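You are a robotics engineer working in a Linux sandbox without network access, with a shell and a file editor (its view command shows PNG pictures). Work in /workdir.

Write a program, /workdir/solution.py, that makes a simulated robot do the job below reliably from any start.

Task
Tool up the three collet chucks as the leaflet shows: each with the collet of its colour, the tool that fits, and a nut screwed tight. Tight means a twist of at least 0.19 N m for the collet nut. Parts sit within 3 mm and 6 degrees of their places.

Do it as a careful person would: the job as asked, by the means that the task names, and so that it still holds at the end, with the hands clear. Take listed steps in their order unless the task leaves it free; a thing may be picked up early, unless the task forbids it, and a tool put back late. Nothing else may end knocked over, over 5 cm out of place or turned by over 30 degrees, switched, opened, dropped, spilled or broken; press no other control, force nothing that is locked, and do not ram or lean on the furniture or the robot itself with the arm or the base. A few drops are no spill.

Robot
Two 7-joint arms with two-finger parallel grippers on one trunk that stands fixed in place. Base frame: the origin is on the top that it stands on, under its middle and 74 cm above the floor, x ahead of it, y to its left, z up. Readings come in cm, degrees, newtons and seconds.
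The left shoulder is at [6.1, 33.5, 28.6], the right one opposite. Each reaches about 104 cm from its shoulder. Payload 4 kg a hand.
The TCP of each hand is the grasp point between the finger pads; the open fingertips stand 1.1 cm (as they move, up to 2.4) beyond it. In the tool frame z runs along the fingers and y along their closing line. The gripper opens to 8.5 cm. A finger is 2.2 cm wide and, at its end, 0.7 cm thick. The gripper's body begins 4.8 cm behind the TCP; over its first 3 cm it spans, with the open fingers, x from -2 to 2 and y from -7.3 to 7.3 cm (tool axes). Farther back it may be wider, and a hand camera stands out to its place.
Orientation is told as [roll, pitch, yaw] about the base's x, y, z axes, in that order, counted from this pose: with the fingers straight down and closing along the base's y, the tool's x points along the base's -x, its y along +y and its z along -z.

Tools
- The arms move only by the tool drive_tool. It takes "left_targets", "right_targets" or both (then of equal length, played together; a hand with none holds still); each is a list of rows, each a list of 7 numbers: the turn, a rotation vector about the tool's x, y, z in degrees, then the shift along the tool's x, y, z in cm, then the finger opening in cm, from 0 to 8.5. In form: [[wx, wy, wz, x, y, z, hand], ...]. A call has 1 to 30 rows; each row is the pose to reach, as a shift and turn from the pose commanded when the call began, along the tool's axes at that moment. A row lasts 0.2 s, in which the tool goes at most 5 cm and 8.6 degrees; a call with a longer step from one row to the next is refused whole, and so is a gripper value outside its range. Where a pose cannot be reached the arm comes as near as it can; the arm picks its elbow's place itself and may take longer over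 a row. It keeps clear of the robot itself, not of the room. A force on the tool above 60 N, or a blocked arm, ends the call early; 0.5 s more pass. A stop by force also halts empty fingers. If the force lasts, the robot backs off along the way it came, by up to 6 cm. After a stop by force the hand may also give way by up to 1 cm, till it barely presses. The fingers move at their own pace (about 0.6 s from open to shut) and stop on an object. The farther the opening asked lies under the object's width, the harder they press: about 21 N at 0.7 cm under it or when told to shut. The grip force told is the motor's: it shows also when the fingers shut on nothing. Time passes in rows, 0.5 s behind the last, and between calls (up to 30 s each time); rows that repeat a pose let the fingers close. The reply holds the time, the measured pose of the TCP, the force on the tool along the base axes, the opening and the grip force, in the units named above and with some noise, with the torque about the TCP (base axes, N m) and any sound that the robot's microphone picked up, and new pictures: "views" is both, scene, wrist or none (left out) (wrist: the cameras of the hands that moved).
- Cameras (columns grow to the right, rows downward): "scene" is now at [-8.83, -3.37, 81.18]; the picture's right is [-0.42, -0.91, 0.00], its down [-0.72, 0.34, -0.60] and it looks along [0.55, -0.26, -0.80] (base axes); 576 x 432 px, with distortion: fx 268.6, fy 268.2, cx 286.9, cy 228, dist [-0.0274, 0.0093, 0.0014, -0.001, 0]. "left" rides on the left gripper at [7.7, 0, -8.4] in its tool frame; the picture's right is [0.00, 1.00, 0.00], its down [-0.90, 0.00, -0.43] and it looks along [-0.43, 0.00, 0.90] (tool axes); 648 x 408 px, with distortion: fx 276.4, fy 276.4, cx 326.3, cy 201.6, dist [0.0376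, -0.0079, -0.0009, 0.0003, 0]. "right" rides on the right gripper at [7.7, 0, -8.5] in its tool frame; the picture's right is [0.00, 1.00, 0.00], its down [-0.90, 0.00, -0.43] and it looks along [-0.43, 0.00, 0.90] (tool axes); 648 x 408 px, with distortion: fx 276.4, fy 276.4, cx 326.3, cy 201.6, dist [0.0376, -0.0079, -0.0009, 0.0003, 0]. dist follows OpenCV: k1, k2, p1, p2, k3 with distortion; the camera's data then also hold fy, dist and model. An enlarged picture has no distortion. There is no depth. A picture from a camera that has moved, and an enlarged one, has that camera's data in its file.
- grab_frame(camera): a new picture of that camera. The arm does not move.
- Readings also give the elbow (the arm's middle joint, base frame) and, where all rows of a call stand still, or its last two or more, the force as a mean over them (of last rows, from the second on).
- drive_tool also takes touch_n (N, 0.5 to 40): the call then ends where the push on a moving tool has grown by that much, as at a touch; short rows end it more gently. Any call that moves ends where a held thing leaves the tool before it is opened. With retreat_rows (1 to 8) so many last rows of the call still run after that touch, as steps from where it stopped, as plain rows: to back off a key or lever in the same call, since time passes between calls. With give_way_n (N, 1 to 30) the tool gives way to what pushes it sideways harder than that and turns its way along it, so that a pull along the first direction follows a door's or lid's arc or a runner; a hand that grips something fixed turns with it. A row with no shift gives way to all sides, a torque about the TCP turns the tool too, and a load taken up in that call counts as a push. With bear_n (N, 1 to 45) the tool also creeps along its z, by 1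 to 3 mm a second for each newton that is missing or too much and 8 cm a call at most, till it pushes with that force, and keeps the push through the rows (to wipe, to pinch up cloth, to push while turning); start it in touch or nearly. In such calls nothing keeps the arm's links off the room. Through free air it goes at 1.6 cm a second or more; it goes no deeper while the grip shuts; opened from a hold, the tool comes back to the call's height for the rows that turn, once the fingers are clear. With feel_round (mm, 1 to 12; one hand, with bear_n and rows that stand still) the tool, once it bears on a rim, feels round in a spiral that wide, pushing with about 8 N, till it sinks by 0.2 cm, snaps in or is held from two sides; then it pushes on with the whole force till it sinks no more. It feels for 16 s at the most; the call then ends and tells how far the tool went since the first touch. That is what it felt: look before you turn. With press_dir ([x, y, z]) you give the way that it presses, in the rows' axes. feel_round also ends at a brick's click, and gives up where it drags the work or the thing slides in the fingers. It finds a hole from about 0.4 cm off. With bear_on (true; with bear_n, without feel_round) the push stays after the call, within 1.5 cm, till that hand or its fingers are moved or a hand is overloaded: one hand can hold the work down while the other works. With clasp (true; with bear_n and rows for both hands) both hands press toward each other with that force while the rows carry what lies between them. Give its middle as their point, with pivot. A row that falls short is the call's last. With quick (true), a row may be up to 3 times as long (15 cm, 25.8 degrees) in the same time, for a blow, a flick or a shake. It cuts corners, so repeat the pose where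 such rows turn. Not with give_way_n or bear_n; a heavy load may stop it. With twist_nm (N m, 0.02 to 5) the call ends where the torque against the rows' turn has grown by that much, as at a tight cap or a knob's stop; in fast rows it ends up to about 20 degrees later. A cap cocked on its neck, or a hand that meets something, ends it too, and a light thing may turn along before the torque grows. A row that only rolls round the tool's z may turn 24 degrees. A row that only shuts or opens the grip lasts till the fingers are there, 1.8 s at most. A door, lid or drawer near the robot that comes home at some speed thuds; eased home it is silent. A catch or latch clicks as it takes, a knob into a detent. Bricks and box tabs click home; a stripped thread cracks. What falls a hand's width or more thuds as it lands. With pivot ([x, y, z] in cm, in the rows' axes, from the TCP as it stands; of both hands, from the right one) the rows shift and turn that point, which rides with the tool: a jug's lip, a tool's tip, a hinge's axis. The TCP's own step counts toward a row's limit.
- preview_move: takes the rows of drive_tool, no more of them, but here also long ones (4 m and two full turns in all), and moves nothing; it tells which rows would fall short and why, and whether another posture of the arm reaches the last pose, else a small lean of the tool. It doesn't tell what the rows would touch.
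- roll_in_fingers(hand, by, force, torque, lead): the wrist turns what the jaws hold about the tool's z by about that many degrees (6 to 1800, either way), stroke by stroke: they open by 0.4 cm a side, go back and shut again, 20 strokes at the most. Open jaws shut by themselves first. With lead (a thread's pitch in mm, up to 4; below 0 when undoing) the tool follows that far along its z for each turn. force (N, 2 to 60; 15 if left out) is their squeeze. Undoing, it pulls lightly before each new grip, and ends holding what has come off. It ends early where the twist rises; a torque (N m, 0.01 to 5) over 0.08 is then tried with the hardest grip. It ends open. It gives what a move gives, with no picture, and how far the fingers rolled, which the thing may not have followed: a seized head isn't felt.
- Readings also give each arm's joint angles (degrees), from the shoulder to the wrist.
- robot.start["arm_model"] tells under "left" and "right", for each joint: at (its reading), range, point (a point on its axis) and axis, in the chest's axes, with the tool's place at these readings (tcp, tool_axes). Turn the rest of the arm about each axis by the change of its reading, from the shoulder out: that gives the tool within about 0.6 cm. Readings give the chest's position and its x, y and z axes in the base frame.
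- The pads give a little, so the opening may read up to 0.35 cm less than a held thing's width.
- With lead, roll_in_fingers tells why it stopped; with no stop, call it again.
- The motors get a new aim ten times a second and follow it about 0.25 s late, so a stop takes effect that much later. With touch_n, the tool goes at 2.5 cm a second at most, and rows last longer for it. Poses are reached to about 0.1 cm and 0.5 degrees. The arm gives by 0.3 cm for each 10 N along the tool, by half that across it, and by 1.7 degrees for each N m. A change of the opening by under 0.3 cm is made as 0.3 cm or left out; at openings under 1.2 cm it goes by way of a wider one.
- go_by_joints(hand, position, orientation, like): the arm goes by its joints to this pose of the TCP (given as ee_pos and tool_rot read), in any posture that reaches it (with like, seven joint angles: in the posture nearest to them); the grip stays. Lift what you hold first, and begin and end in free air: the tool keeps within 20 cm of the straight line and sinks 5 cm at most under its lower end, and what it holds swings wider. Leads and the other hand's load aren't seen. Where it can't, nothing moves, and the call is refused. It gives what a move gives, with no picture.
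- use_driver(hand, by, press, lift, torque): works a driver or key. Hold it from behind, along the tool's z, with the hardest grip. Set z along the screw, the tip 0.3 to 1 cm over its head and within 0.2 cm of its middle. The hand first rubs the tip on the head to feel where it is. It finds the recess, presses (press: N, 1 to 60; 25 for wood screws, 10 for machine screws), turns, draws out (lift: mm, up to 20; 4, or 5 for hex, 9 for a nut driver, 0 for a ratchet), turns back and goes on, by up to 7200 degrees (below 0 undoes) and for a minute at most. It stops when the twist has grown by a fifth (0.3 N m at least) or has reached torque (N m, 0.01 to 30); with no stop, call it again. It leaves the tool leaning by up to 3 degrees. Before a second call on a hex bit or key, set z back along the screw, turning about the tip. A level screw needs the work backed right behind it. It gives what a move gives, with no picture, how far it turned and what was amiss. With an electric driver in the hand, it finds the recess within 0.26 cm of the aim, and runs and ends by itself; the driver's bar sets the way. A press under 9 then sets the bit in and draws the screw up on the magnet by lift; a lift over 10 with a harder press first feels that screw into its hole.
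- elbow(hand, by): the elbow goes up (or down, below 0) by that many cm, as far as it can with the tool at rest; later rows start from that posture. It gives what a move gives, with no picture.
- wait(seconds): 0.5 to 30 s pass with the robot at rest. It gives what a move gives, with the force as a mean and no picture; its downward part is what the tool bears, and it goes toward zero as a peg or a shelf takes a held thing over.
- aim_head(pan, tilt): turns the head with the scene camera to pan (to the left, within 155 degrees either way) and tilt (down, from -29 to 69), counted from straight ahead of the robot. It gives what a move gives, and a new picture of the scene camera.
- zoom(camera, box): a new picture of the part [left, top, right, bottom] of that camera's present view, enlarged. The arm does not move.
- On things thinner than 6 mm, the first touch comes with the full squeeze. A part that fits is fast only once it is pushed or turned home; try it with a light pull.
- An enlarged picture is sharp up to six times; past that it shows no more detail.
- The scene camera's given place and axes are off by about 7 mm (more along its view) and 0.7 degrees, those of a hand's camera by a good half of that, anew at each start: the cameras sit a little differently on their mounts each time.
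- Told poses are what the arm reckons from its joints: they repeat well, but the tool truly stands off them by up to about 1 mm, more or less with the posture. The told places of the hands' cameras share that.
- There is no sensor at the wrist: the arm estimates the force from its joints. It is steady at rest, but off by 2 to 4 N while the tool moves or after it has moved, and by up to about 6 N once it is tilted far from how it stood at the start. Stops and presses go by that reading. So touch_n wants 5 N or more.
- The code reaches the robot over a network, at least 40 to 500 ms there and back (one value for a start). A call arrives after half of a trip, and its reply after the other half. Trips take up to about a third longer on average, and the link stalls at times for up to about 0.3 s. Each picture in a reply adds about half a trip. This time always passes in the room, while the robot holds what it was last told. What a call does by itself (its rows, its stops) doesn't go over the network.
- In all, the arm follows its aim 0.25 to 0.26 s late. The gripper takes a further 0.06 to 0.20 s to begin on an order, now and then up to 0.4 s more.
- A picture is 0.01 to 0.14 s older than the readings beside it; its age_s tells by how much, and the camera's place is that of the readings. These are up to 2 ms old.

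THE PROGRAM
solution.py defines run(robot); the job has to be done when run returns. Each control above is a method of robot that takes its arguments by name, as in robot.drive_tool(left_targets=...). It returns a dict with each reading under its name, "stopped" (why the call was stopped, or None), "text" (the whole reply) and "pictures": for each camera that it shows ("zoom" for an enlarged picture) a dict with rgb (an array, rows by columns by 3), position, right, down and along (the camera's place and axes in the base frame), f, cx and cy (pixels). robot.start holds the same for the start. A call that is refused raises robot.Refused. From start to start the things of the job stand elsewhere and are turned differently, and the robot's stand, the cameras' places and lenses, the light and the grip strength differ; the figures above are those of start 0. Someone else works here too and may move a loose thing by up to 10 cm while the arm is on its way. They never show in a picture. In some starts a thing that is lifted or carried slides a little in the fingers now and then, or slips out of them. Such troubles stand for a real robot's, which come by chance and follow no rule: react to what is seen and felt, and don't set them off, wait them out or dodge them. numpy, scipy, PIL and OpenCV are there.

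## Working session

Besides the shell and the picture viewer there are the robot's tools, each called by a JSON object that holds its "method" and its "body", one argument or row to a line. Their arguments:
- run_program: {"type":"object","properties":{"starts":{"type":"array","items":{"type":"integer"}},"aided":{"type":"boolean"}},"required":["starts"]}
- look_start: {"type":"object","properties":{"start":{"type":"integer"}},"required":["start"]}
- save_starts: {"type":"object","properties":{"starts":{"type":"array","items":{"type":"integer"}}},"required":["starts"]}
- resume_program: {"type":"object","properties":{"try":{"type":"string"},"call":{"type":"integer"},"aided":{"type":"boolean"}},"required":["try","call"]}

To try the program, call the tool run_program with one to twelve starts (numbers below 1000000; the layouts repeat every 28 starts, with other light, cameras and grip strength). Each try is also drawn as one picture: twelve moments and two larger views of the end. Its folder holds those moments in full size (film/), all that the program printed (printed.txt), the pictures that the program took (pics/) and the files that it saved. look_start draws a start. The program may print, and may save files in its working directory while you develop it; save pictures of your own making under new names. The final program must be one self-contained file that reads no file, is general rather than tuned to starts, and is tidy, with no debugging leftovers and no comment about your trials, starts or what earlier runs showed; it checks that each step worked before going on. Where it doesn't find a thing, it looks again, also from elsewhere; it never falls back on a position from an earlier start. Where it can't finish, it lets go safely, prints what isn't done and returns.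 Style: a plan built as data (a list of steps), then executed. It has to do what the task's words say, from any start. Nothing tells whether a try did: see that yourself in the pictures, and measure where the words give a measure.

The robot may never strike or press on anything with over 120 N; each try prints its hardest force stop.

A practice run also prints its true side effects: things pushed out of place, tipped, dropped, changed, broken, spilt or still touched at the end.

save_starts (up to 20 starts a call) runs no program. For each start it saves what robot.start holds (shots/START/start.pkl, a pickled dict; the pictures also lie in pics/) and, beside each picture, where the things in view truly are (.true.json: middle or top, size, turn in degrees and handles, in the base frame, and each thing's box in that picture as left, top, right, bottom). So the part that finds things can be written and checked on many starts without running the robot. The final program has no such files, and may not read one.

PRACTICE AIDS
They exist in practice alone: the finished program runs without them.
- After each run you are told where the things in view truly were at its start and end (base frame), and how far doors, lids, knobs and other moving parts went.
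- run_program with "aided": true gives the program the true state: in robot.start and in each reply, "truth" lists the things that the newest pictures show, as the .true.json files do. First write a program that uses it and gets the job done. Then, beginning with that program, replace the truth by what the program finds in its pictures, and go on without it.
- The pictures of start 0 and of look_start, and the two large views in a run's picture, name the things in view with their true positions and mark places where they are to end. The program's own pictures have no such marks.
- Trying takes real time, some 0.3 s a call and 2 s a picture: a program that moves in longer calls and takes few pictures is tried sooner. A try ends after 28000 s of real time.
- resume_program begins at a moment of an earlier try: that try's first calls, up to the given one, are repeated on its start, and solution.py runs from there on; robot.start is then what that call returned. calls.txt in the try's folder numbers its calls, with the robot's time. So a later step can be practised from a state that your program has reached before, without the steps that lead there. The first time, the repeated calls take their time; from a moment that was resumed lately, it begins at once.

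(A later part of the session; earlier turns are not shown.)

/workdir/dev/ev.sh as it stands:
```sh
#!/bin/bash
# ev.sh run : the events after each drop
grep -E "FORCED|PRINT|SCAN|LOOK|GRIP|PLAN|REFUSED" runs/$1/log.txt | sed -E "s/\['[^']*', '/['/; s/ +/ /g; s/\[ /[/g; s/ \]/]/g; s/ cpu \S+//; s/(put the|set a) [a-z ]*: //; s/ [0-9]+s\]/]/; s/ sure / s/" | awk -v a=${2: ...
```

```bash
cd /workdir; W=260 dev/ev.sh 021_start16 60 135 | sed -E "s/array//g; s/go_by_joints was refused: it found no way there; nothing moved//; s/ +/ /g"| head -24; echo; grep STEP runs/021_start14/log.txt | awk '{printf "%s:%s ", $4, substr($1,2)}'
```

```text
[61] GRIP True yellow collet [28.37 6.21 1.21] sl82.9 ERR [0.07 0.11 0.11] tilt 83 s0.94 [-2.45 -0. 2.19]
[74] PLAN green collet [15.93 -21.41 1.7] sl0.0 ERR [0.23 -0.21 0.] tilt 0 left cost 2.6 tilt 7
[82] LOOK True green collet [15.82 -21.12 1.7] sl0.0 ERR [0.12 0.08 0.] tilt 0 s1.00
[86] GRIP True green collet [15.82 -21.12 1.7] sl0.0 ERR [0.02 0.08 0.] tilt 0 s0.86 [0.2 -0. 4.18]
[87] FORCED DROP green collet
[90] PRINT the green collet slipped out of the fingers
[102] SCAN scene ['green collet [8.42 -27. 1.21] sl84.7 ERR [0.12 -0.1 0.11] tilt 83'] missing []
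[102] PLAN green collet [8.42 -27. 1.21] sl84.7 ERR [0.12 -0.1 0.11] tilt 83 left cost 4.7 tilt 30
[104] REFUSED {'hand': 'left', 'position': ([10., -26., 10.]), 'orientation': ([-0., -30., -137.]), 'like': ([73., 43., -0., 93., -45., 39., -81.])}
[105] REFUSED {'hand': 'left', 'position': ([10., -26., 10.]), 'orientation': ([-0., -30., -137.]), 'like': ([73., 43., -0., 93., -45., 39., -81.])}
[106] REFUSED {'hand': 'left', 'position': ([10., -26., 10.]), 'orientation': ([-0., -30., -137.]), 'like': ([73., 43., -0., 93., -45., 39., -81.])}
[106] REFUSED {'hand': 'left', 'position': ([10., -26., 10.]), 'orientation': ([-0., -30., -137.]), 'like': ([56., 47., -28., 92., -13., 31., -106.])}
[107] REFUSED {'hand': 'left', 'position': ([10., -26., 10.]), 'orientation': ([-0., -30., -137.]), 'like': ([56., 47., -28., 92., -13., 31., -106.])}
[108] REFUSED {'hand': 'left', 'position': ([10., -26., 10.]), 'orientation': ([-0., -30., -137.]), 'like': ([56., 47., -28., 92., -13., 31., -106.])}
[108] REFUSED {'hand': 'left', 'position': ([10., -26., 10.]), 'orientation': ([0., -30., -137.]), 'like': ([90., 45., 28., 94., -65., 53., -68.])}
[109] REFUSED {'hand': 'left', 'position': ([10., -26., 10.]), 'orientation': ([0., -30., -137.]), 'like': ([90., 45., 28., 94., -65., 53., -68.])}
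[110] REFUSED {'hand': 'left', 'position': ([10., -26., 10.]), 'orientation': ([0., -30., -137.]), 'like': ([90., 45., 28., 94., -65., 53., -68.])}
[112] REFUSED {'hand': 'left', 'position': ([10., -26., 10.]), 'orientation': ([-0., -30., -137.]), 'like': ([73., 43., -0., 93., 135., -39., 99.])}
[113] REFUSED {'hand': 'left', 'position': ([10., -26., 10.]), 'orientation': ([-0., -30., -137.]), 'like': ([73., 43., -0., 93., 135., -39., 99.])}
[114] REFUSED {'hand': 'left', 'position': ([10., -26., 10.]), 'orientation': ([-0., -30., -137.]), 'like': ([73., 43., -0., 93., 135., -39., 99.])}
[116] REFUSED {'hand': 'left', 'position': ([10., -26., 10.]), 'orientation': ([0., -30., -137.]), 'like': ([45., 55., -51., 92., 25., 33., -137.])}
[117] REFUSED {'hand': 'left', 'position': ([10., -26., 10.]), 'orientation': ([0., -30., -137.]), 'like': ([45., 55., -51., 92., 25., 33., -137.])}
[118] REFUSED {'hand': 'left', 'position': ([10., -26., 10.]), 'orientation': ([0., -30., -137.]), 'like': ([45., 55., -51., 92., 25., 33., -137.])}
[120] REFUSED {'hand': 'left', 'position': ([10., -26., 10.]), 'orientation': ([0., -30., -137.]), 'like': ([90., 45., 28., 94., 115., -53., 112.])}

0:0 1:4 2:12 3:21 4:24 5:33 6:151 7:195 8:267 9:346 10:415 11:692 12:714 13:724 14:741 15:751 16:770 17:780 
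```

```bash
cd /workdir; wc -l src/*; ls dev; ls | head -50; cat dev/build.sh; cat dev/ev.sh
```

```text
  171 src/00_head.py
  103 src/10_parts.py
  254 src/20_vision.py
  272 src/30_world.py
  363 src/40_arm.py
  636 src/50_job.py
   52 src/60_plan.py
 1851 total
build.sh
c1.py
cc.py
e1.py
e2.py
e3.py
e4.py
e5.py
err0.npy
ev.sh
find.py
held.py
hook.py
k0.py
kin0.py
lib0.py
mont.py
r1.py
r2.py
rect.py
sl.py
sub.py
t0.py
t1.py
t10.py
t11.py
t12.py
t13.py
t14.py
t15.py
t16.py
t17.py
t18.py
t19.py
t2.py
t20.py
t21.py
t22.py
t3.py
t4.py
t5.py
t6.py
t7.py
t8.py
t9.py
v.sh
__pycache__
dev
pics
runs
shots
solution.py
src
start0
#!/bin/bash
# usage: build.sh final | build.sh [python lines appended after the hook]
cd /workdir
if [ "$1" = final ]; then cat src/*.py > solution.py; else cat src/*.py dev/hook.py > solution.py; echo "$1" >> solution.py; fi
python3 -m py_compile solution.py && wc -l solution.py
#!/bin/bash
# ev.sh run : the events after each drop
grep -E "FORCED|PRINT|SCAN|LOOK|GRIP|PLAN|REFUSED" runs/$1/log.txt | sed -E "s/\['[^']*', '/['/; s/ +/ /g; s/\[ /[/g; s/ \]/]/g; s/ cpu \S+//; s/(put the|set a) [a-z ]*: //; s/ [0-9]+s\]/]/; s/ sure / s/" | awk -v a=${2:-0} -v b=${3:-9999} '{n=substr($1,2)+0} n>=a && n<=b' | cut -c1-${W:-130}
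```

```bash
cd /workdir; cat src/40_arm.py
```

```text
# -------------------------------------------------------------------------------- the robot

def fingertip(opening):
    """How far the fingertips stand beyond the TCP."""
    return np.sqrt(5.7 ** 2 - (opening / 2 - 0.55) ** 2) - 3.26


def finger_spheres(opening):
    """Spheres (x, y, z, radius) in the tool frame that fill a finger: its pad and its links."""
    tip, y = fingertip(opening), opening / 2
    pad = [(x, y + 0.35, tip - 0.33, 0.35) for x in (-0.8, 0, 0.8)]
    pad += [(x, y + 0.75, tip - back, 0.78) for back in (1.3, 2.4, 3.5) for x in (-0.4, 0.4)]
    links = [(x, y + 2.2, tip - 4.7, 1.0) for x in (-0.5, 0.5)]
    links += [(0, y + 1, tip - 5.2, 1.6), (0, y / 2 + 3.2, -5.2, 2.0), (0, 1.5, -6.9, 2.3), (0, 5.2, -8.3, 2.3)]
    return [np.array(group) * [1, side, 1, 1] for side in (1, -1) for group in (pad, links)]


WRIST_SPHERES = np.array([(0, 0, -11, 4.8), (8.3, 0, -9.7, 3.1), (-3.9, 0, -10.2, 3.1), (5, 2.3, -15.2, 4),
                          (5, -2.3, -15.2, 4), (0, 0, -16, 5.5), (0, 0, -21, 6), (0, 0, -26, 7.5)])
LINK_RADIUS = 7.5
LINK_SHARES = np.array([(1 - s, s, 0) for s in (0.4, 0.6, 0.8, 1)] + [(0, 1 - s, s) for s in (0.25, 0.5, 0.75, 1)])
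MAST = [rings((5.1, 0), (5.1, 4.8), (3.6, 8.5), count=12), grid([-12, 7.6], [-2.7, 2.7], [8.2, 10.9]),
        np.vstack([rings((2.2, 10), count=8), rings((2.4, 70), count=8) - 12 * AHEAD])]
HEAD = rings((7, 74), (11, 83), (7, 93), count=8) - 11 * AHEAD
PARK = np.array([0, 0, 38, 0, 114]) * DEG


def placed(spheres, pose):
    return np.c_[pose.to_world(spheres[:, :3]), spheres[:, 3]]


def hand_spheres(opening, held=None):
    spheres = finger_spheres(opening) + [WRIST_SPHERES]
    if held:
        ring = rings(*((r - 0.3, np.clip(z, 0.3, held.kind.length - 0.3)) for r, z in held.kind.profile), count=6)
        spheres.append(np.c_[held.pose.to_world(ring), np.full(len(ring), 0.3)])
    return np.vstack(spheres)


def euler_zyz(rot, flipped):
    angles = np.stack([np.arctan2(rot[..., 1, 2], rot[..., 0, 2]) + flipped * np.pi,
                       np.arccos(np.clip(rot[..., 2, 2], -1, 1)) * (1 - 2 * flipped),
                       np.arctan2(rot[..., 2, 1], -rot[..., 2, 0]) + flipped * np.pi], -1)
    return (angles + np.pi) % (2 * np.pi) - np.pi


class Chain:
    """An arm's kinematics, for many postures at once."""

    def __init__(self, start, side):
        model = start["arm_model"][side]
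        link = Pose(np.array(start["chest position"], float), np.array(start["chest axes"], float).T)
        points, axes = [], []
        for angle, point, axis in zip(np.radians(model["at"]), np.array(model["point"]), unit(np.array(model["axis"]))):
            points.append(link.to_world(point))
            axes.append(link.rot @ axis)
            back = turn_about(axis, -angle)
            link = link.then(Pose(point - back @ point, back))
        self.points, self.axes = np.array(points), np.array(axes)
        self.tool = link.then(Pose(np.array(model["tcp"]), Rotation.from_matrix(np.transpose(model["tool_axes"])).as_matrix()))
        self.shoulder = self.points[1]
        self.low, self.high = np.radians(model["range"]).T

    def forward(self, postures):
        """The tool's poses and the joints' points and axes."""
        link, points, axes = Pose(np.zeros(postures.shape[:-1] + (3,))), [], []
        for point, axis, angle in zip(self.points, self.axes, np.moveaxis(postures, -1, 0)):
            rot = turn_about(axis, angle)
            link = link.then(Pose(point - rot @ point, rot))
            points.append(link.place + link.rot @ point)
            axes.append(link.rot @ axis)
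        return link.then(self.tool), np.stack(points, -2), np.stack(axes, -2)

    def follow(self, postures, goal, steps=5):
        """The nearest postures at which the tool is at the goal, and whether they are good."""
        for _ in range(steps):
            tool, points, axes = self.forward(postures)
            error = np.concatenate([goal.place - tool.place, 30 * turn_vector(goal.rot @ inverse(tool.rot))], -1)
            rates = np.concatenate([np.cross(axes, tool.place[..., None, :] - points), 30 * axes], -1)
            step = apply(rates, np.linalg.solve(inverse(rates) @ rates + np.eye(6), error[..., None])[..., 0])
            postures = postures + step / np.maximum(1, np.abs(step).max(-1, keepdims=True) / 0.4)
        return postures, (norm(error) < 0.1) & (self.slack(postures) > 4 * DEG)

    def slack(self, postures):
        return np.minimum(postures - self.low, self.high - postures).min(-1)

    def postures_for(self, goal, swivel, shoulder_flipped, wrist_flipped):
        """Postures of a like arm without sideways offsets, with the elbow swung aside by swivel."""
        upper, fore, hand = norm(np.diff([*self.points[[1, 3, 5]], self.tool.place], axis=0))
        reach = goal.place - hand * goal.axis - self.shoulder
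        span, along = norm(reach), unit(reach)
        bend = np.arccos(np.clip((span ** 2 - upper ** 2 - fore ** 2) / (2 * upper * fore), -1, 1))
        rise = np.arccos(np.clip((upper ** 2 + span ** 2 - fore ** 2) / (2 * upper * span), -1, 1))[..., None]
        out = apply(turn(along * swivel), unit(UP - along[..., 2:] * along))
        x, z = along * np.sin(rise) - out * np.cos(rise), along * np.cos(rise) + out * np.sin(rise)
        upper_arm = np.stack([x, np.cross(z, x), z], -1)
        wrist = inverse(upper_arm @ turn_about(LEFT, bend)) @ goal.rot @ self.tool.rot.T
        angles = [euler_zyz(upper_arm, shoulder_flipped), bend[..., None], euler_zyz(wrist, wrist_flipped)]
        return np.concatenate(angles, -1) * np.sign(self.axes[:, 1] + self.axes[:, 2])

    def link_gaps(self, postures, spheres, solids):
        """The gaps between the arm's links and each solid, and last that between the hand and the arm."""
        tool, joints, _ = self.forward(postures)
        joints = joints[:, [1, 3, 5]]
        links = solids.distances(LINK_SHARES @ joints).min(1) - LINK_RADIUS
        column = self.shoulder * [[1, 1, share] for share in (0.1, 0.4, 0.7, 1)]
        inner = np.concatenate([LINK_SHARES[:3] @ joints, np.broadcast_to(column, (len(joints), 4, 3))], 1)
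        centres = tool.place[:, None] + spheres[:, :3] @ inverse(tool.rot)
        own = norm(centres[:, :, None] - inner[:, None]).min(2) - spheres[:, 3] - 6.0
        return np.c_[links, own.min(1)]

    def gaps(self, postures, spheres, solids):
        hand = hand_gaps(self.forward(postures)[0], spheres, solids)
        return np.minimum(self.link_gaps(postures, spheres, solids), np.c_[hand, np.full(len(hand), np.inf)])


def hand_gaps(tools, spheres, solids):
    """For each pose of the tool, the gap between the hand and each solid."""
    centres = tools.place[:, None] + spheres[:, :3] @ inverse(tools.rot)
    return np.min(solids.distances(centres) - spheres[:, 3:], 1)


class Rig:
    """The robot with its latest readings, its cameras and its arms."""

    def __init__(self, robot):
        self.robot, self.reading = robot, robot.start
        self.arms = [Arm(self, "right"), Arm(self, "left")]
        self.wide = dict(robot.start["pictures"])
        self.mounts = {arm.side: arm.pose.undone().then(told_pose(self.wide[arm.side])) for arm in self.arms}
        self.mast, self.head = [], []
        self.mount_errors = {name: np.zeros(6) for name in ("scene", "right", "left")}

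    def call(self, control, **arguments):
        try:
            reply = getattr(self.robot, control)(**arguments)
        except self.robot.Refused as refusal:
            raise Trouble(f"{control} was refused: {refusal}") from refusal
        if "left_ee_pos" in reply:
            self.reading = reply
        return reply

    def aim_head(self, pan, tilt):
        self.wide["scene"] = self.call("aim_head", pan=pan, tilt=tilt)["pictures"]["scene"]
        *self.mast, self.head = [hull(upright(0, 0, 0, pan * DEG).to_world(piece)) for piece in MAST + [HEAD]]
        return View(self.wide["scene"], self.mount_errors["scene"])

    def camera(self, name, hand=None):
        """A camera as it is now, or as it would be with its hand at that pose."""
        if name == "scene":
            told = told_pose(self.wide[name])
        else:
            told = (hand or next(arm.pose for arm in self.arms if arm.side == name)).then(self.mounts[name])
        return Camera(self.wide[name], told, self.mount_errors[name])

    def hulls(self, camera):
        """The parts of the robot that may stand in a camera's way, and what it holds."""
        arms = [arm.finger_hulls(arm.pose) if arm.side == camera else arm.hulls(arm.posture) for arm in self.arms]
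        return self.mast + sum(arms, []) + [hull(arm.load.points) for arm in self.arms if arm.held]

    def look(self, name):
        return View(self.call("grab_frame", camera=name)["pictures"][name], self.mount_errors[name])

    def zoom(self, name, points, margin):
        """An enlarged picture that shows these points and margin cm around them."""
        camera = self.camera(name)
        pixels = camera.project(points)
        half = np.max((np.ptp(pixels, axis=0) / 2 + margin * camera.pixels_per_cm(points.mean(0))) / camera.size)
        half = np.clip(half, 1 / 12, 1 / 2) * camera.size
        middle = np.clip((pixels.min(0) + pixels.max(0)) / 2, half, camera.size - half)
        return self.enlarge(name, [*(middle - half), *(middle + half)])

    def enlarge(self, name, box):
        picture = self.call("zoom", camera=name, box=[int(round(edge)) for edge in box])["pictures"]["zoom"]
        return View(picture, self.mount_errors[name])


class Arm:
    def __init__(self, rig, side):
        self.rig, self.side = rig, side
        self.chain = Chain(rig.reading, side)
        self.opening = 8.5
        self.held = None  # a Part, with its pose in the tool frame
        self.parked = False
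        self.trail = []  # the postures from which it has set out
        # At home the upper arm is upright and the hand is high, at the bearing that it has at the start.
        self.home = np.array([heading(self.pose.place - self.chain.shoulder) * self.chain.axes[0, 2], *PARK, self.posture[6]])

    def read(self, name):
        return np.array(self.rig.reading[f"{self.side}_{name}"], float)

    @property
    def pose(self):
        return Pose(self.read("ee_pos"), Rotation.from_euler("xyz", self.read("tool_rot") * DEG).as_matrix() @ FINGERS_DOWN)

    @property
    def posture(self):
        return self.read("joint angles") * DEG

    @property
    def width(self):
        return float(np.clip(self.read("gripper_width"), 0, 8.5))

    @property
    def spheres(self):
        return hand_spheres(self.width, self.held)

    @property
    def load(self):
        """The held part where it is now."""
        return Part(self.held.kind, self.pose.then(self.held.pose))

    def finger_hulls(self, tool):
        return [hull_of_spheres(placed(group, tool)) for group in finger_spheres(self.width)]

    def hulls(self, posture):
        tool, joints, _ = self.chain.forward(posture)
        links = np.c_[[self.chain.shoulder * [1, 1, 0], *joints[[1, 3, 5]]], [4.8, 4.8, 6, 6]]
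        return ([hull_of_spheres(links[i:i + 2]) for i in range(3)]
                + [hull_of_spheres(placed(WRIST_SPHERES, tool))] + self.finger_hulls(tool))

    def drive(self, rows, **options):
        return self.rig.call("drive_tool", **{f"{self.side}_targets": np.asarray(rows, float).tolist()}, **options)

    def fingers(self, opening):
        self.opening = opening
        self.drive([[0] * 6 + [opening]])

    def rows_to(self, goal, step):
        change = self.pose.undone().then(goal)
        whole = np.concatenate([turn_vector(change.rot) / DEG, change.place])
        count = int(np.clip(1.5 * max(norm(whole[:3]) / 4, norm(whole[3:]) / step), 2, 28))
        share = np.append(np.arange(1, count + 1) / count, [1, 1])
        return np.c_[np.outer(share ** 2 * (3 - 2 * share), whole), np.full(count + 2, self.opening)]

    def glide(self, goal, touch=None, step=1.2):
        """Go straight to a near pose, by at most step cm a row; tells whether nothing stopped the hand."""
        self.parked = False
        stopped = self.drive(self.rows_to(goal, step), **({"touch_n": touch} if touch else {}))["stopped"]
        self.check_grip()
        return not stopped

    def rise(self, height):
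        return self.glide(self.pose.shifted(height * UP), step=0.8)

    def swing(self, posture, halvings=2):
        """Go by the joints to a posture, in stretches that keep near a straight line."""
        self.parked = False
        start, goal = self.posture, self.chain.forward(posture)[0]
        places = self.chain.forward(np.linspace(start, posture, 11))[0].place
        if (norm(places - np.linspace(places[0], places[-1], 11)).max() < 12
                and places[:, 2].min() > places[[0, -1], 2].min() - 2.5):
            angles = Rotation.from_matrix(goal.rot @ FINGERS_DOWN).as_euler("xyz", degrees=True)
            try:
                reply = self.rig.call("go_by_joints", hand=self.side, position=goal.place.tolist(),
                                      orientation=angles.tolist(), like=(posture / DEG).tolist())
            except Trouble:
                halvings -= 1
                if halvings < 0:
                    raise
            else:
                if reply["stopped"] or norm(self.pose.place - goal.place) > 2:
                    self.check_grip()
                    raise Trouble(f"the {self.side} arm was stopped on its way: {reply['stopped']}")
                return
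        self.swing((start + posture) / 2, halvings)
        self.swing(posture, halvings)

    def check_grip(self):
        if self.held and self.width < 0.25:
            kind, self.held = self.held.kind, None
            raise Slipped(f"the {kind.name} slipped out of the fingers")


# --------------------------------------------------------------------------------- planning

# A station is a pose at which the hand works, with the posture in which the arm waits above it.
Station = namedtuple("Station", "cost arm goal posture")

TOUCH_GAP = 0.12
TRAVEL_GAPS = (2.5, 2.5, 2.0, 1.5, 1.0)
RANDOM = np.random.default_rng(0)


def nearness(gaps):
    """A cost for coming near solids, which is endless where the gap is too small."""
    return np.where(gaps < TOUCH_GAP, np.inf, np.maximum(1 / (np.maximum(gaps, 0) + 0.6) - 0.15, 0)).sum(-1)


def descent_gaps(goals, rise, spheres, solids):
    heights = np.linspace(0, rise, int(rise / 1.5) + 1)
    return np.min([hand_gaps(goals.shifted(height * UP), spheres, solids) for height in heights], 0)


def stations(arm, goals, costs, rise, spheres, solids):
    """The best ways to come straight down by rise onto one of the goals, cheapest first."""
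    chain = arm.chain
    hovers = goals.shifted(rise * UP)
    options = list(product(np.array([0, -20, 20, -40, 40, -65, 65]) * DEG, (0, 1), (0, 1)))
    postures = np.array([chain.postures_for(hovers, *option) for option in options])
    strain = (np.array([abs(swivel) + 0.5 * wrist_flipped for swivel, _, wrist_flipped in options])[:, None]
              + 0.25 * np.abs(postures[..., :3:2]).sum(-1) + 0.12 * np.abs(postures - arm.posture).sum(-1)
              + 2 * ramp(chain.slack(postures), 25 * DEG, 0))
    strain[chain.slack(postures) < 2 * DEG] = np.inf
    index = np.flatnonzero(np.isfinite(strain.min(0) + costs))
    if not len(index):
        return []
    total = np.full(len(goals.place), np.inf)
    total[index] = costs[index] + nearness(descent_gaps(goals[index], rise, spheres, solids))
    total = total + strain
    option, index = np.unravel_index(np.argsort(total, None)[:min(150, np.isfinite(total).sum())], total.shape)
    if not len(index):
        return []
    above, good_above = chain.follow(postures[option, index], hovers[index])
    below, good_below = chain.follow(above, goals[index])
    gaps = np.minimum(chain.link_gaps(above, spheres, solids), chain.link_gaps(below, spheres, solids))
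    total = np.where(good_above & good_below, total[option, index] + 3 * nearness(gaps), np.inf)
    return [Station(total[i], arm, goals[index[i]], above[i]) for i in np.argsort(total)[:6] if np.isfinite(total[i])]


def route(arm, goal, solids):
    """Postures between which straight lines in joint space lead clear of everything to the goal."""
    chain, start, spheres = arm.chain, arm.posture, arm.spheres
    least = chain.gaps(np.array([start, goal]), spheres, solids).min(0) - 0.3
    least = np.where(least > 0, np.maximum(0.8 * least, least - 0.5), least)

    def clear(a, b):
        count = int(np.abs(b - a) @ [80, 90, 60, 60, 35, 35, 12] / 3) + 3
        way = np.linspace(a, b, count)
        return all(np.all(chain.gaps(part, spheres, solids) >= least) for part in (way[count // 12::count // 6 + 1], way))

    def lifted(posture):
        tool = chain.forward(posture)[0]
        inward = unit((chain.shoulder - tool.place) * [1, 1, 0])
        shifts = np.array([up * UP + back * inward for up, back in ((5, 0), (11, 0), (8, 8), (20, 4), (30, 12))])
        postures, good = chain.follow(np.tile(posture, (len(shifts), 1)), Pose(tool.place + shifts, tool.rot), 8)
        return list(postures[good])

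    nodes = [start, goal] + lifted(start) + lifted(goal) + arm.trail[-5:]
    nodes += [np.array([end[0], *PARK, end[6]]) for end in (start, goal, (start + goal) / 2)]
    for gap in TRAVEL_GAPS:
        postures, least = np.array(nodes), np.minimum(least, gap)
        good = np.all(chain.gaps(postures, spheres, solids) >= least, 1) & (chain.slack(postures) > 0)
        postures = np.vstack([postures[:2], postures[2:][good[2:]]])
        lengths = np.abs(postures[:, None] - postures) @ [1, 1, 1, 1, 0.5, 0.5, 0.3] + 0.3
        checked = set()
        for _ in range(120):
            before = dijkstra(lengths, indices=0, return_predecessors=True)[1]
            if before[1] < 0:
                break
            path = [1]
            while path[0]:
                path.insert(0, before[path[0]])
            blocked = next((edge for edge in zip(path, path[1:])
                            if edge not in checked and not clear(*postures[list(edge)])), None)
            if blocked is None:
                return postures[path[1:]]
            checked.update(zip(path[:path.index(blocked[0])], path[1:]))
            lengths[blocked] = lengths[blocked[::-1]] = np.inf
        nodes += list(RANDOM.choice(postures, 25) + RANDOM.normal(0, 0.35, (25, 7)))
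    raise Trouble(f"no clear way for the {arm.side} arm")
```

```bash
cd /workdir; sed -n 1,400p src/50_job.py
```

```text
# ---------------------------------------------------------------------------------- the job

YAWS = np.arange(0, 360, 15) * DEG
TILTS = np.array([0, -7, 7, -14, 14, -22, 22, -30, 30, -38, 38, -45, 45, -52, -58, -66, -75]) * DEG
HOVER = 7.0   # from this far above its grasp the hand looks at a part
TOUCH_N = 8.0
TIGHTEN_NM = 0.3
SURE = 0.55
ROOMY_HAND = hand_spheres(8.5) + [0, 0, 0, 3.5]

# A way to pick up a part. A rough grip is good only for carrying it to a free spot.
Pick = namedtuple("Pick", "part stations opening rough")


def cheapest(options):
    return sorted(options, key=lambda station: station.cost)


def wider(width, by=1.6):
    """The opening at which the fingers clear a thing of that width."""
    return min(width + by, 8.5)


def lowest_fingertip(tools, width):
    """The height of the lowest corner of the fingertips for each pose of the tool."""
    corners = grid([-1.1, 1.1], [-width / 2 - 0.7, width / 2 + 0.7], [fingertip(width)])
    return tools.place[..., 2] + np.min(tools.rot[..., 2, :] @ corners.T, -1)


def reaching(points, rot, width, bite, floor):
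    """Poses of the hand whose fingertips reach past the points by bite, or stop at the floor, and how far short."""
    tools = Pose(points + (bite - fingertip(width)) * rot[..., 2], rot)
    short = np.maximum(floor - lowest_fingertip(tools, width), 0)
    # A tilted hand that stops short also goes ahead, so that the pads' lower corners still pass the point.
    return tools.shifted(short[:, None] * (UP + rot[..., 2] * [0.6, 0.6, 0])), short


def grasps(part, yaws, tilt, floor):
    """Poses of the hand round a part, with the fingertips above the floor, and their costs."""
    kind, tip = part.kind, fingertip(part.kind.grip_width)
    tools, short = reaching(part.grip, hand_rotation(yaws, tilt), kind.grip_width, kind.bite, floor + 0.25)
    if part.lies:
        along = np.arange(-3, 3, 0.05)[:, None] * part.pose.axis
        x, _, z = tools[0].to_local(part.grip + along).T
        on_pad = (np.abs(x) < 1.1) & (z < tip) & (z > tip - 2.5)
        if on_pad.sum() < 12:
            return tools, short + np.inf
        tools = tools.shifted(-along[on_pad].mean(0))
    return tools, 2 * tilt ** 2 + 3 * short


def pinches(part, world):
    """Rough grips from any side and anywhere along a part, by their widths: the hand's poses and their costs."""
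    points = part.pose.to_world(rings(*part.kind.fine_profile, count=16))
    by_width = {}
    for askew in YAWS:
        level = Pose(part.middle, hand_rotation(heading(part.pose.axis) + askew, 0))
        x, y, z = level.to_local(points).T
        for aside in np.linspace(x.min() + 0.1, x.max() - 0.1, 9):
            between = np.abs(x - aside) < 1.1
            middle = level.to_world([aside, (y[between].min() + y[between].max()) / 2, z[between].mean()])
            cost = 4 * abs(np.sin(2 * askew)) + 3 * abs(aside) / np.ptp(x)
            by_width.setdefault(np.ceil(np.ptp(y[between]) * 5) / 5, []).extend(
                [*middle, heading(part.pose.axis) + askew, tilt, cost + 3 * abs(tilt)] for tilt in TILTS[:9])
    for width, rows in by_width.items():
        middles, (yaws, tilts, costs) = np.array(rows)[:, :3], np.array(rows)[:, 3:].T
        tools, short = reaching(middles, hand_rotation(yaws, tilts), width, 1.0, world.surface(middles) + 0.17)
        yield width, tools, np.where(short < 0.85, costs + short, np.inf)


def tilts_for(held, lean):
    """The tilts of the hand at which a held part's axis has that slant."""
    swing = np.arctan2(held.pose.axis[0], -held.pose.axis[2])
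    return sorted({lean - swing, -lean - swing})


class Job:
    def __init__(self, robot):
        self.rig, self.world = Rig(robot), World()
        self.arms = self.rig.arms
        self.sightings = []  # (camera's name, its view, chuck's number, pixel)
        self.disproved = []  # parts that were not where the head's camera had shown them
        self.last_seen = None

    def chuck(self, colour):
        return next(chuck for chuck in self.world.chucks if chuck.colour == colour)

    # ------------------------------------------------------------------------- moving about

    def obstacles(self, arm):
        """What an arm has to keep clear of. One arm works at a time; the other waits at home."""
        other = next(other for other in self.arms if other is not arm)
        return Solids(self.world.hulls(cautious=True) + self.rig.mast + [self.rig.head] + other.hulls(other.home))

    def hiders(self, camera, without=()):
        """What may stand in a camera's way."""
        return Solids(self.world.hulls(without) + self.rig.hulls(camera))

    def go(self, arm, posture):
        for stop in route(arm, posture, self.obstacles(arm)):
            arm.trail.append(arm.posture)
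            arm.swing(stop)

    def park(self, but=None):
        for arm in self.arms:
            if arm is not but and not arm.parked:
                self.go(arm, np.append(arm.home[:6], arm.posture[6]))
                arm.parked = True

    def travel(self, options, opening=None):
        """Take an arm to the first of these stations that it can get to."""
        trouble = Trouble("no arm reaches there")
        for station in options[:6]:
            self.park(but=station.arm)
            if opening and abs(opening - station.arm.opening) > 0.3:
                station.arm.fingers(opening)
            try:
                self.go(station.arm, station.posture)
                return station
            except Slipped:
                raise
            except Trouble as latest:
                trouble = latest
        raise trouble

    def viewpoints(self, arm, target, distance, tilts):
        """Poses of the hand in which its camera looks straight at the target, with their costs."""
        yaw, tilt = grid(YAWS, np.array(tilts) * DEG).T
        rot, mount = hand_rotation(yaw, tilt), self.rig.mounts[arm.side]
        return Pose(target - apply(rot, mount.place + distance * mount.axis), rot), tilt ** 2

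    # ------------------------------------------------------------------- getting to know the bench

    def map_bench(self):
        """Lift both arms out of the head's view and find the fixtures and the chucks' colours."""
        for arm in self.arms:
            if not arm.parked:
                arm.swing(arm.home)
                arm.parked = True
        trouble = None
        for pan, tilt in ((0, 60), (-20, 55), (20, 55)):
            overview = self.rig.aim_head(pan, tilt)
            try:
                block = self.world.map_fixtures(overview, Solids(self.rig.hulls("scene")))
                self.world.chucks = [Chuck("", place) for place in block.to_world(CHUCK_ROW)]
                self.world.place_block(block)
                view = self.rig.zoom("scene", block.to_world(CHUCK_ROW), 6)
                self.sightings.clear()
                if self.sight_chucks("scene", view, 1.5) < 2:
                    raise Trouble("the chucks are not in view")
                self.adjust()
                return self.read_bands(view)
            except Trouble as latest:
                trouble = latest
        raise trouble

    def read_bands(self, view):
        view.correct(self.rig.mount_errors["scene"])

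        def band(chuck, colour):
            points = chuck.place + BAND
            near = np.argsort(norm(points - view.pose.place))[:len(points) // 3]
            return view.sample("is " + colour, view.project(points[near])).mean()

        order = max(permutations(COLLETS), key=lambda order: sum(map(band, self.world.chucks, order)))
        if sorted(map(band, self.world.chucks, order))[1] < 0.2:
            raise Trouble("the colours of the chucks can't be told")
        for chuck, colour in zip(self.world.chucks, order):
            chuck.colour = colour

    def find_chuck(self, camera, view, chuck, reach):
        """Where a picture shows a chuck, by its flange and by the cap of a collet in it; or None."""
        solids, outlines = self.hiders(camera, without=(chuck, "block", "bench")), [FLANGE]
        if len(chuck.parts) == 1:
            cap = chuck.parts[0].kind
            outlines.append(Outline(cap.outlines[0].points + (cap.rest - FLANGE_TOP) * UP, cap.mark))
        pose = slide([view], outlines, Pose(chuck.place), level_shifts(reach, 0.2), solids)[1]
        pose = slide([view], outlines, pose, level_shifts(0.5, 0.1), solids)[1]
        pose, found, visible = fit([view], outlines, pose, [1, 1, 0, 0, 0, 0], solids)
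        return pose.place if np.max(found / np.maximum(visible, 40)) > 0.6 else None

    def sight_chucks(self, camera, view, reach):
        places = [self.find_chuck(camera, view, chuck, reach) for chuck in self.world.chucks]
        seen = [(camera, view, number, view.project(place)) for number, place in enumerate(places) if place is not None]
        self.sightings += seen
        return len(seen)

    def adjust(self):
        """Find the block's pose and the errors of the cameras' mounts that fit all sightings best."""
        errors, block = self.rig.mount_errors, self.world.block
        spread = np.array([[0.7, 0.7, 1.2] + [0.7 * DEG] * 3] + [[0.4, 0.4, 0.7] + [0.5 * DEG] * 3] * 2)

        def misfit(x):
            errors.update(zip(errors, x[3:].reshape(3, 6) * spread))
            self.world.place_block(block.then(upright(x[0], x[1], 0, x[2] / 10)))
            rest = [x[3:]]
            for camera, view, number, pixel in self.sightings:
                view.correct(errors[camera])
                place = self.world.chucks[number].place
                off = (view.project(place) - pixel) / view.pixels_per_cm(place) / 0.04
                rest.append(off / (1 + off @ off / 9) ** 0.25)
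            return np.concatenate(rest)

        misfit(least_squares(misfit, np.append([0, 0, 0], list(errors.values()) / spread)).x)

    def calibrate(self, side):
        """Look at the chucks from several sides, to learn how the hand's camera sits on its mount."""
        arm = next(arm for arm in self.arms if arm.side == side)
        good, closings = 0, []
        for distance in (32, 20, 20, 32, 24):
            goals, costs = self.viewpoints(arm, self.world.block.to_world(CHUCK_ROW[1]), distance, (-30, -15, 0, 10))
            for closing in closings:
                costs = costs + 8 * ramp(goals.rot[:, :, 1] @ closing, np.cos(75 * DEG), 1)
            options = stations(arm, goals, costs, 0, hand_spheres(8.5), self.obstacles(arm))
            if options and good < 4:
                closings.append(self.travel(options, 8.5).goal.rot[:, 1])
                good += self.sight_chucks(side, self.rig.look(side), self.world.doubt + 0.5) > 1
                self.adjust()
        if good < 2:
            raise Trouble(f"the {side} camera could not be calibrated")

    def measure_fixtures(self):
        """Map the fixtures anew, now that the head's camera is calibrated."""
        self.park()
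        world, corners = self.world, box_corners(STAND_SIZE)
        world.map_fixtures(self.rig.look("scene"), Solids(self.rig.hulls("scene")))
        view = self.rig.zoom("scene", world.stand.to_world(corners), 3)
        world.stand = fit_fixture(view, world.stand, corners, self.hiders("scene", without=["stand"]))
        world.doubt = 0.8

    # ------------------------------------------------------------------------ finding the parts

    def missing(self):
        """The kinds of which fewer parts are known than the chucks take."""
        known = self.world.loose + [part for chuck in self.world.chucks for part in chuck.parts]
        known = [part.kind for part in known + [arm.held for arm in self.arms if arm.held]]
        return [kind for kind in KINDS if known.count(kind) < (len(self.world.chucks) if kind is NUT else 1)]

    def credible(self, camera, part):
        return camera != "scene" or not any(other.kind is part.kind and norm(other.mark - part.mark) < 2.5
                                            for other in self.disproved)

    def scan(self, camera, views):
        """Take note of the missing parts that show in these pictures: first of those that plainly stand there."""
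        for fallen, enough in ((False, 0.85), (True, SURE)):
            solids, guesses = self.hiders(camera), []
            for kind in self.missing():
                colours = [kind.mark] + ([kind.upturned.mark] if fallen and kind.upturned else [])
                found = [recognise(view, kind, spot, self.world, solids, fallen)
                         for view, colour in product(views, colours)
                         for spot in patches(view, kind, colour, self.world, solids)]
                found = apart(guess for guess in found if guess.sure > 0.3 and self.credible(camera, guess.part))
                if fallen:
                    found = [recognise(self.rig.zoom(camera, part.points, 2), kind, part.mark, self.world, solids)
                             for _, part in found[:4]]
                guesses += found
            for sure, part in apart(guess for guess in guesses if guess.sure > enough):
                if part.kind in self.missing() and self.credible(camera, part):
                    self.world.loose.append(part)

    def inspect(self, camera, chuck, kinds):
        """The part of one of these kinds that a camera shows on the chuck's axis, or None."""
        view = self.rig.zoom(camera, np.array([chuck.at(BLOCK_SIZE[2]), chuck.at(CAP_HEIGHT + 4)]), 3)
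        place = self.find_chuck(camera, view, chuck, 0.6)
        solids = self.hiders(camera, without=[part for part in chuck.parts if part.kind in kinds])
        sure, part = surest(sitting(view, kind, chuck.place if place is None else place, solids) for kind in kinds)
        return part if sure > SURE - 0.1 else None

    def in_sight(self, camera, solids, cells):
        pixels = camera.project(cells)
        return camera.shows(pixels, 8) & (camera.pixels_per_cm(cells) > 1.8) & ~solids.hide(camera.pose.place, cells)

    def survey(self):
        """Look for the missing parts with the head's camera: on the chucks, and then all over the bench."""
        self.park()
        for chuck in self.world.chucks:
            kinds = [kind for kind in self.missing() if kind not in [part.kind for part in chuck.parts]]
            part = self.inspect("scene", chuck, kinds) if self.last_seen is not None and kinds else None
            if part and self.credible("scene", part):
                self.world.loose.append(part)
        if self.missing():
            head, cells = self.rig.camera("scene"), self.world.cells(2.5, margin=-2).reshape(-1, 3) + UP
            pixels, size = head.project(cells), head.size * 0.3
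            low, high = np.maximum(pixels.min(0) - 8, 0), np.minimum(pixels.max(0) + 8, head.size)
            corners = grid(*(np.linspace(a, b - s, int(np.ceil((b - a - s) / (0.82 * s))) + 1)
                             for a, b, s in zip(low, high, size)))
            self.scan("scene", [self.rig.enlarge("scene", [*corner, *(corner + size)]) for corner in corners
                                if np.all((pixels > corner) & (pixels < corner + size), 1).any()])

    def search(self, kind):
        """Look for a part with the hands' cameras, first where it is likeliest and the head's can't see."""
        head, solids = self.rig.camera("scene"), self.hiders("scene")
        cells = self.world.cells(2.5, margin=-2).reshape(-1, 3) + UP
        cells = cells[solids.distances(cells)[:, 1:].min(1) > 0.3]
        seen = np.all([self.in_sight(head, solids, cells + shift) for shift in rings((2, 0), count=4)], 0)
        chances = np.where(seen, 0.01, 1.0) / (1 + (norm(cells - self.world.block.place) / 35) ** 4)
        if self.last_seen is not None:
            chances += np.where(seen, 0.5, 3.0) / (1 + (norm((cells - self.last_seen)[:, :2]) / 12) ** 4)
        for _ in range(14):
            if self.loose(kind):
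                return
            target = cells[np.argmax((norm(cells[:, None] - cells) < 8) @ chances * np.sqrt(chances))]
            near = norm(cells - target) < 16
            fixed = Solids(self.world.hulls() + self.rig.mast + [arm.hulls(arm.home)[0] for arm in self.arms])
            options = []
            for arm, distance in product(self.arms, (28, 40)):
                goals, costs = self.viewpoints(arm, target, distance, (-50, -25, 0, 20))
                cameras = [self.rig.camera(arm.side, goals[i]) for i in range(len(costs))]
                gain = [self.in_sight(camera, fixed, cells[near]) for camera in cameras] @ chances[near] / chances[near].sum()
                costs = np.where(gain > 0.1, costs + 6 * (1 - gain), np.inf)
                options += stations(arm, goals, costs, 0, ROOMY_HAND, self.obstacles(arm))
            try:
                side = self.travel(cheapest(option for option in options if option.cost < 12), 8.5).arm.side
            except Trouble:
                chances[norm(cells - target) < 9] *= 0.003
                continue
            view = self.rig.look(side)
            self.scan(side, [view])
            shown = self.in_sight(view, self.hiders(side), cells) & (view.pixels_per_cm(cells) > 6)
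            chances[shown | (norm(cells - target) < 4)] *= 0.003

    def loose(self, kind):
        return [part for part in self.world.loose if part.kind is kind]

    def locate(self, kind):
        """The loose parts of a kind. If none is known they are sought, in the end with all that is known in doubt."""
        for anew in (False, True):
            if anew and not self.loose(kind):
                self.world.loose, self.disproved = [], []
            misled = sum(part.kind is kind for part in self.disproved) > 1
            for seek in (self.survey, lambda: self.search(kind))[::-1 if misled else 1]:
                if not self.loose(kind):
                    seek()
        if not self.loose(kind):
            raise Trouble(f"no {kind.name} was found")
        return self.loose(kind)

    # --------------------------------------------------------------------------- taking a part

    def floor_under(self, part):
        """What the fingertips have to stay above when they take this part."""
        if any(norm((part.middle - chuck.place)[:2]) < 1.5 for chuck in self.world.chucks):
            return part.kind.floor
        return max(part.points[:, 2].min() - 0.1, self.world.surface(part.grip))

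    def placings(self, arm, held, chuck, solids):
        """Stations from which the held part goes straight down into the chuck, as far as the fingers allow."""
        kind = held.kind
        rot = hand_rotation(YAWS, tilts_for(held, 0))
        goals = Pose(chuck.at(kind.rest + 0.05) - rot @ held.pose.place, rot)
        short = max(kind.floor + 0.25 - lowest_fingertip(goals, kind.grip_width).min(), 0)
        costs = 2 * short + 1.5 * slant(-goals.axis) ** 2
        return stations(arm, goals.shifted(short * UP), costs, chuck.top + 2.5 - kind.rest - short,
                        hand_spheres(wider(kind.grip_width)), solids)

    def restings(self, arm, held, solids):
        """Stations at which the held part is set down on a free spot of the bench, upright if that can be."""
        kind, cells = held.kind, self.world.cells(3, margin=-10).reshape(-1, 3)
        width = arm.width if arm.held else kind.grip_width
        room = solids.distances(cells + UP)[:, 1:].min(1)
        far = np.abs(norm(cells - arm.chain.shoulder) - 58) + 0.6 * norm(cells - self.world.block.place)
        cells = cells[np.argsort(far - 4 * np.minimum(room, 12))[:3]]
        leans = [0] * kind.stands + [kind.lying]
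        for tilts in [tilts_for(held, lean) for lean in leans] if abs(held.pose.axis[1]) < 0.1 else [[0]]:
            cell, yaw, tilt = grid(range(len(cells)), YAWS, tilts).T
            rot = hand_rotation(yaw, tilt)
            places = cells[cell.astype(int)] - rot @ held.middle * [1, 1, 0]
            goals = Pose(places + (0.05 - np.min(rot[:, 2] @ held.points.T, 1))[:, None] * UP, rot)
            short = np.maximum(0.25 - lowest_fingertip(goals, width), 0)
            costs = np.where(short < 1, 3 * short + 1.5 * slant(-goals.axis) ** 2, np.inf)
            options = stations(arm, goals.shifted(short[:, None] * UP), costs, 4, hand_spheres(wider(width)), solids)
            if options:
                return options
        return []

    def plan_pick(self, parts, onward):
        """The best way to pick up one of the parts with a grasp that serves onward too; or None."""
        lowest, best, solids = np.inf, None, {arm: self.obstacles(arm) for arm in self.arms}
        for tilt, part, arm in product(TILTS, parts, self.arms):
            for yaws in heading(part.pose.axis) + np.array([[0], [np.pi]]) if part.lies else [YAWS]:
                goals, costs = grasps(part, yaws, tilt, self.floor_under(part))
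                costs = costs + 2.5 * abs(tilt) * (not part.lies) + 0.4 * arm.parked
                if costs.min() + 1.5 > lowest:
                    continue
                opening = wider(part.kind.grip_width)
                takes = stations(arm, goals, costs, HOVER, hand_spheres(opening), solids[arm])
                if takes and takes[0].cost < lowest:
                    puts = onward(arm, Part(part.kind, takes[0].goal.undone().then(part.pose)), solids[arm])
                    if puts and takes[0].cost + puts[0].cost < lowest:
                        lowest, best = takes[0].cost + puts[0].cost, Pick(part, takes, opening, rough=False)
        return best

    def plan_pinch(self, parts):
        """The best way to pick up one of the parts with whatever grip there is room for; or None."""
        picks = []
        for part, arm in product(parts, self.arms):
            solids = self.obstacles(arm)
            for width, goals, costs in pinches(part, self.world):
                opening = wider(width, 0.8)
                picks.append(Pick(part, stations(arm, goals, costs, HOVER, hand_spheres(opening), solids), opening, True))
```

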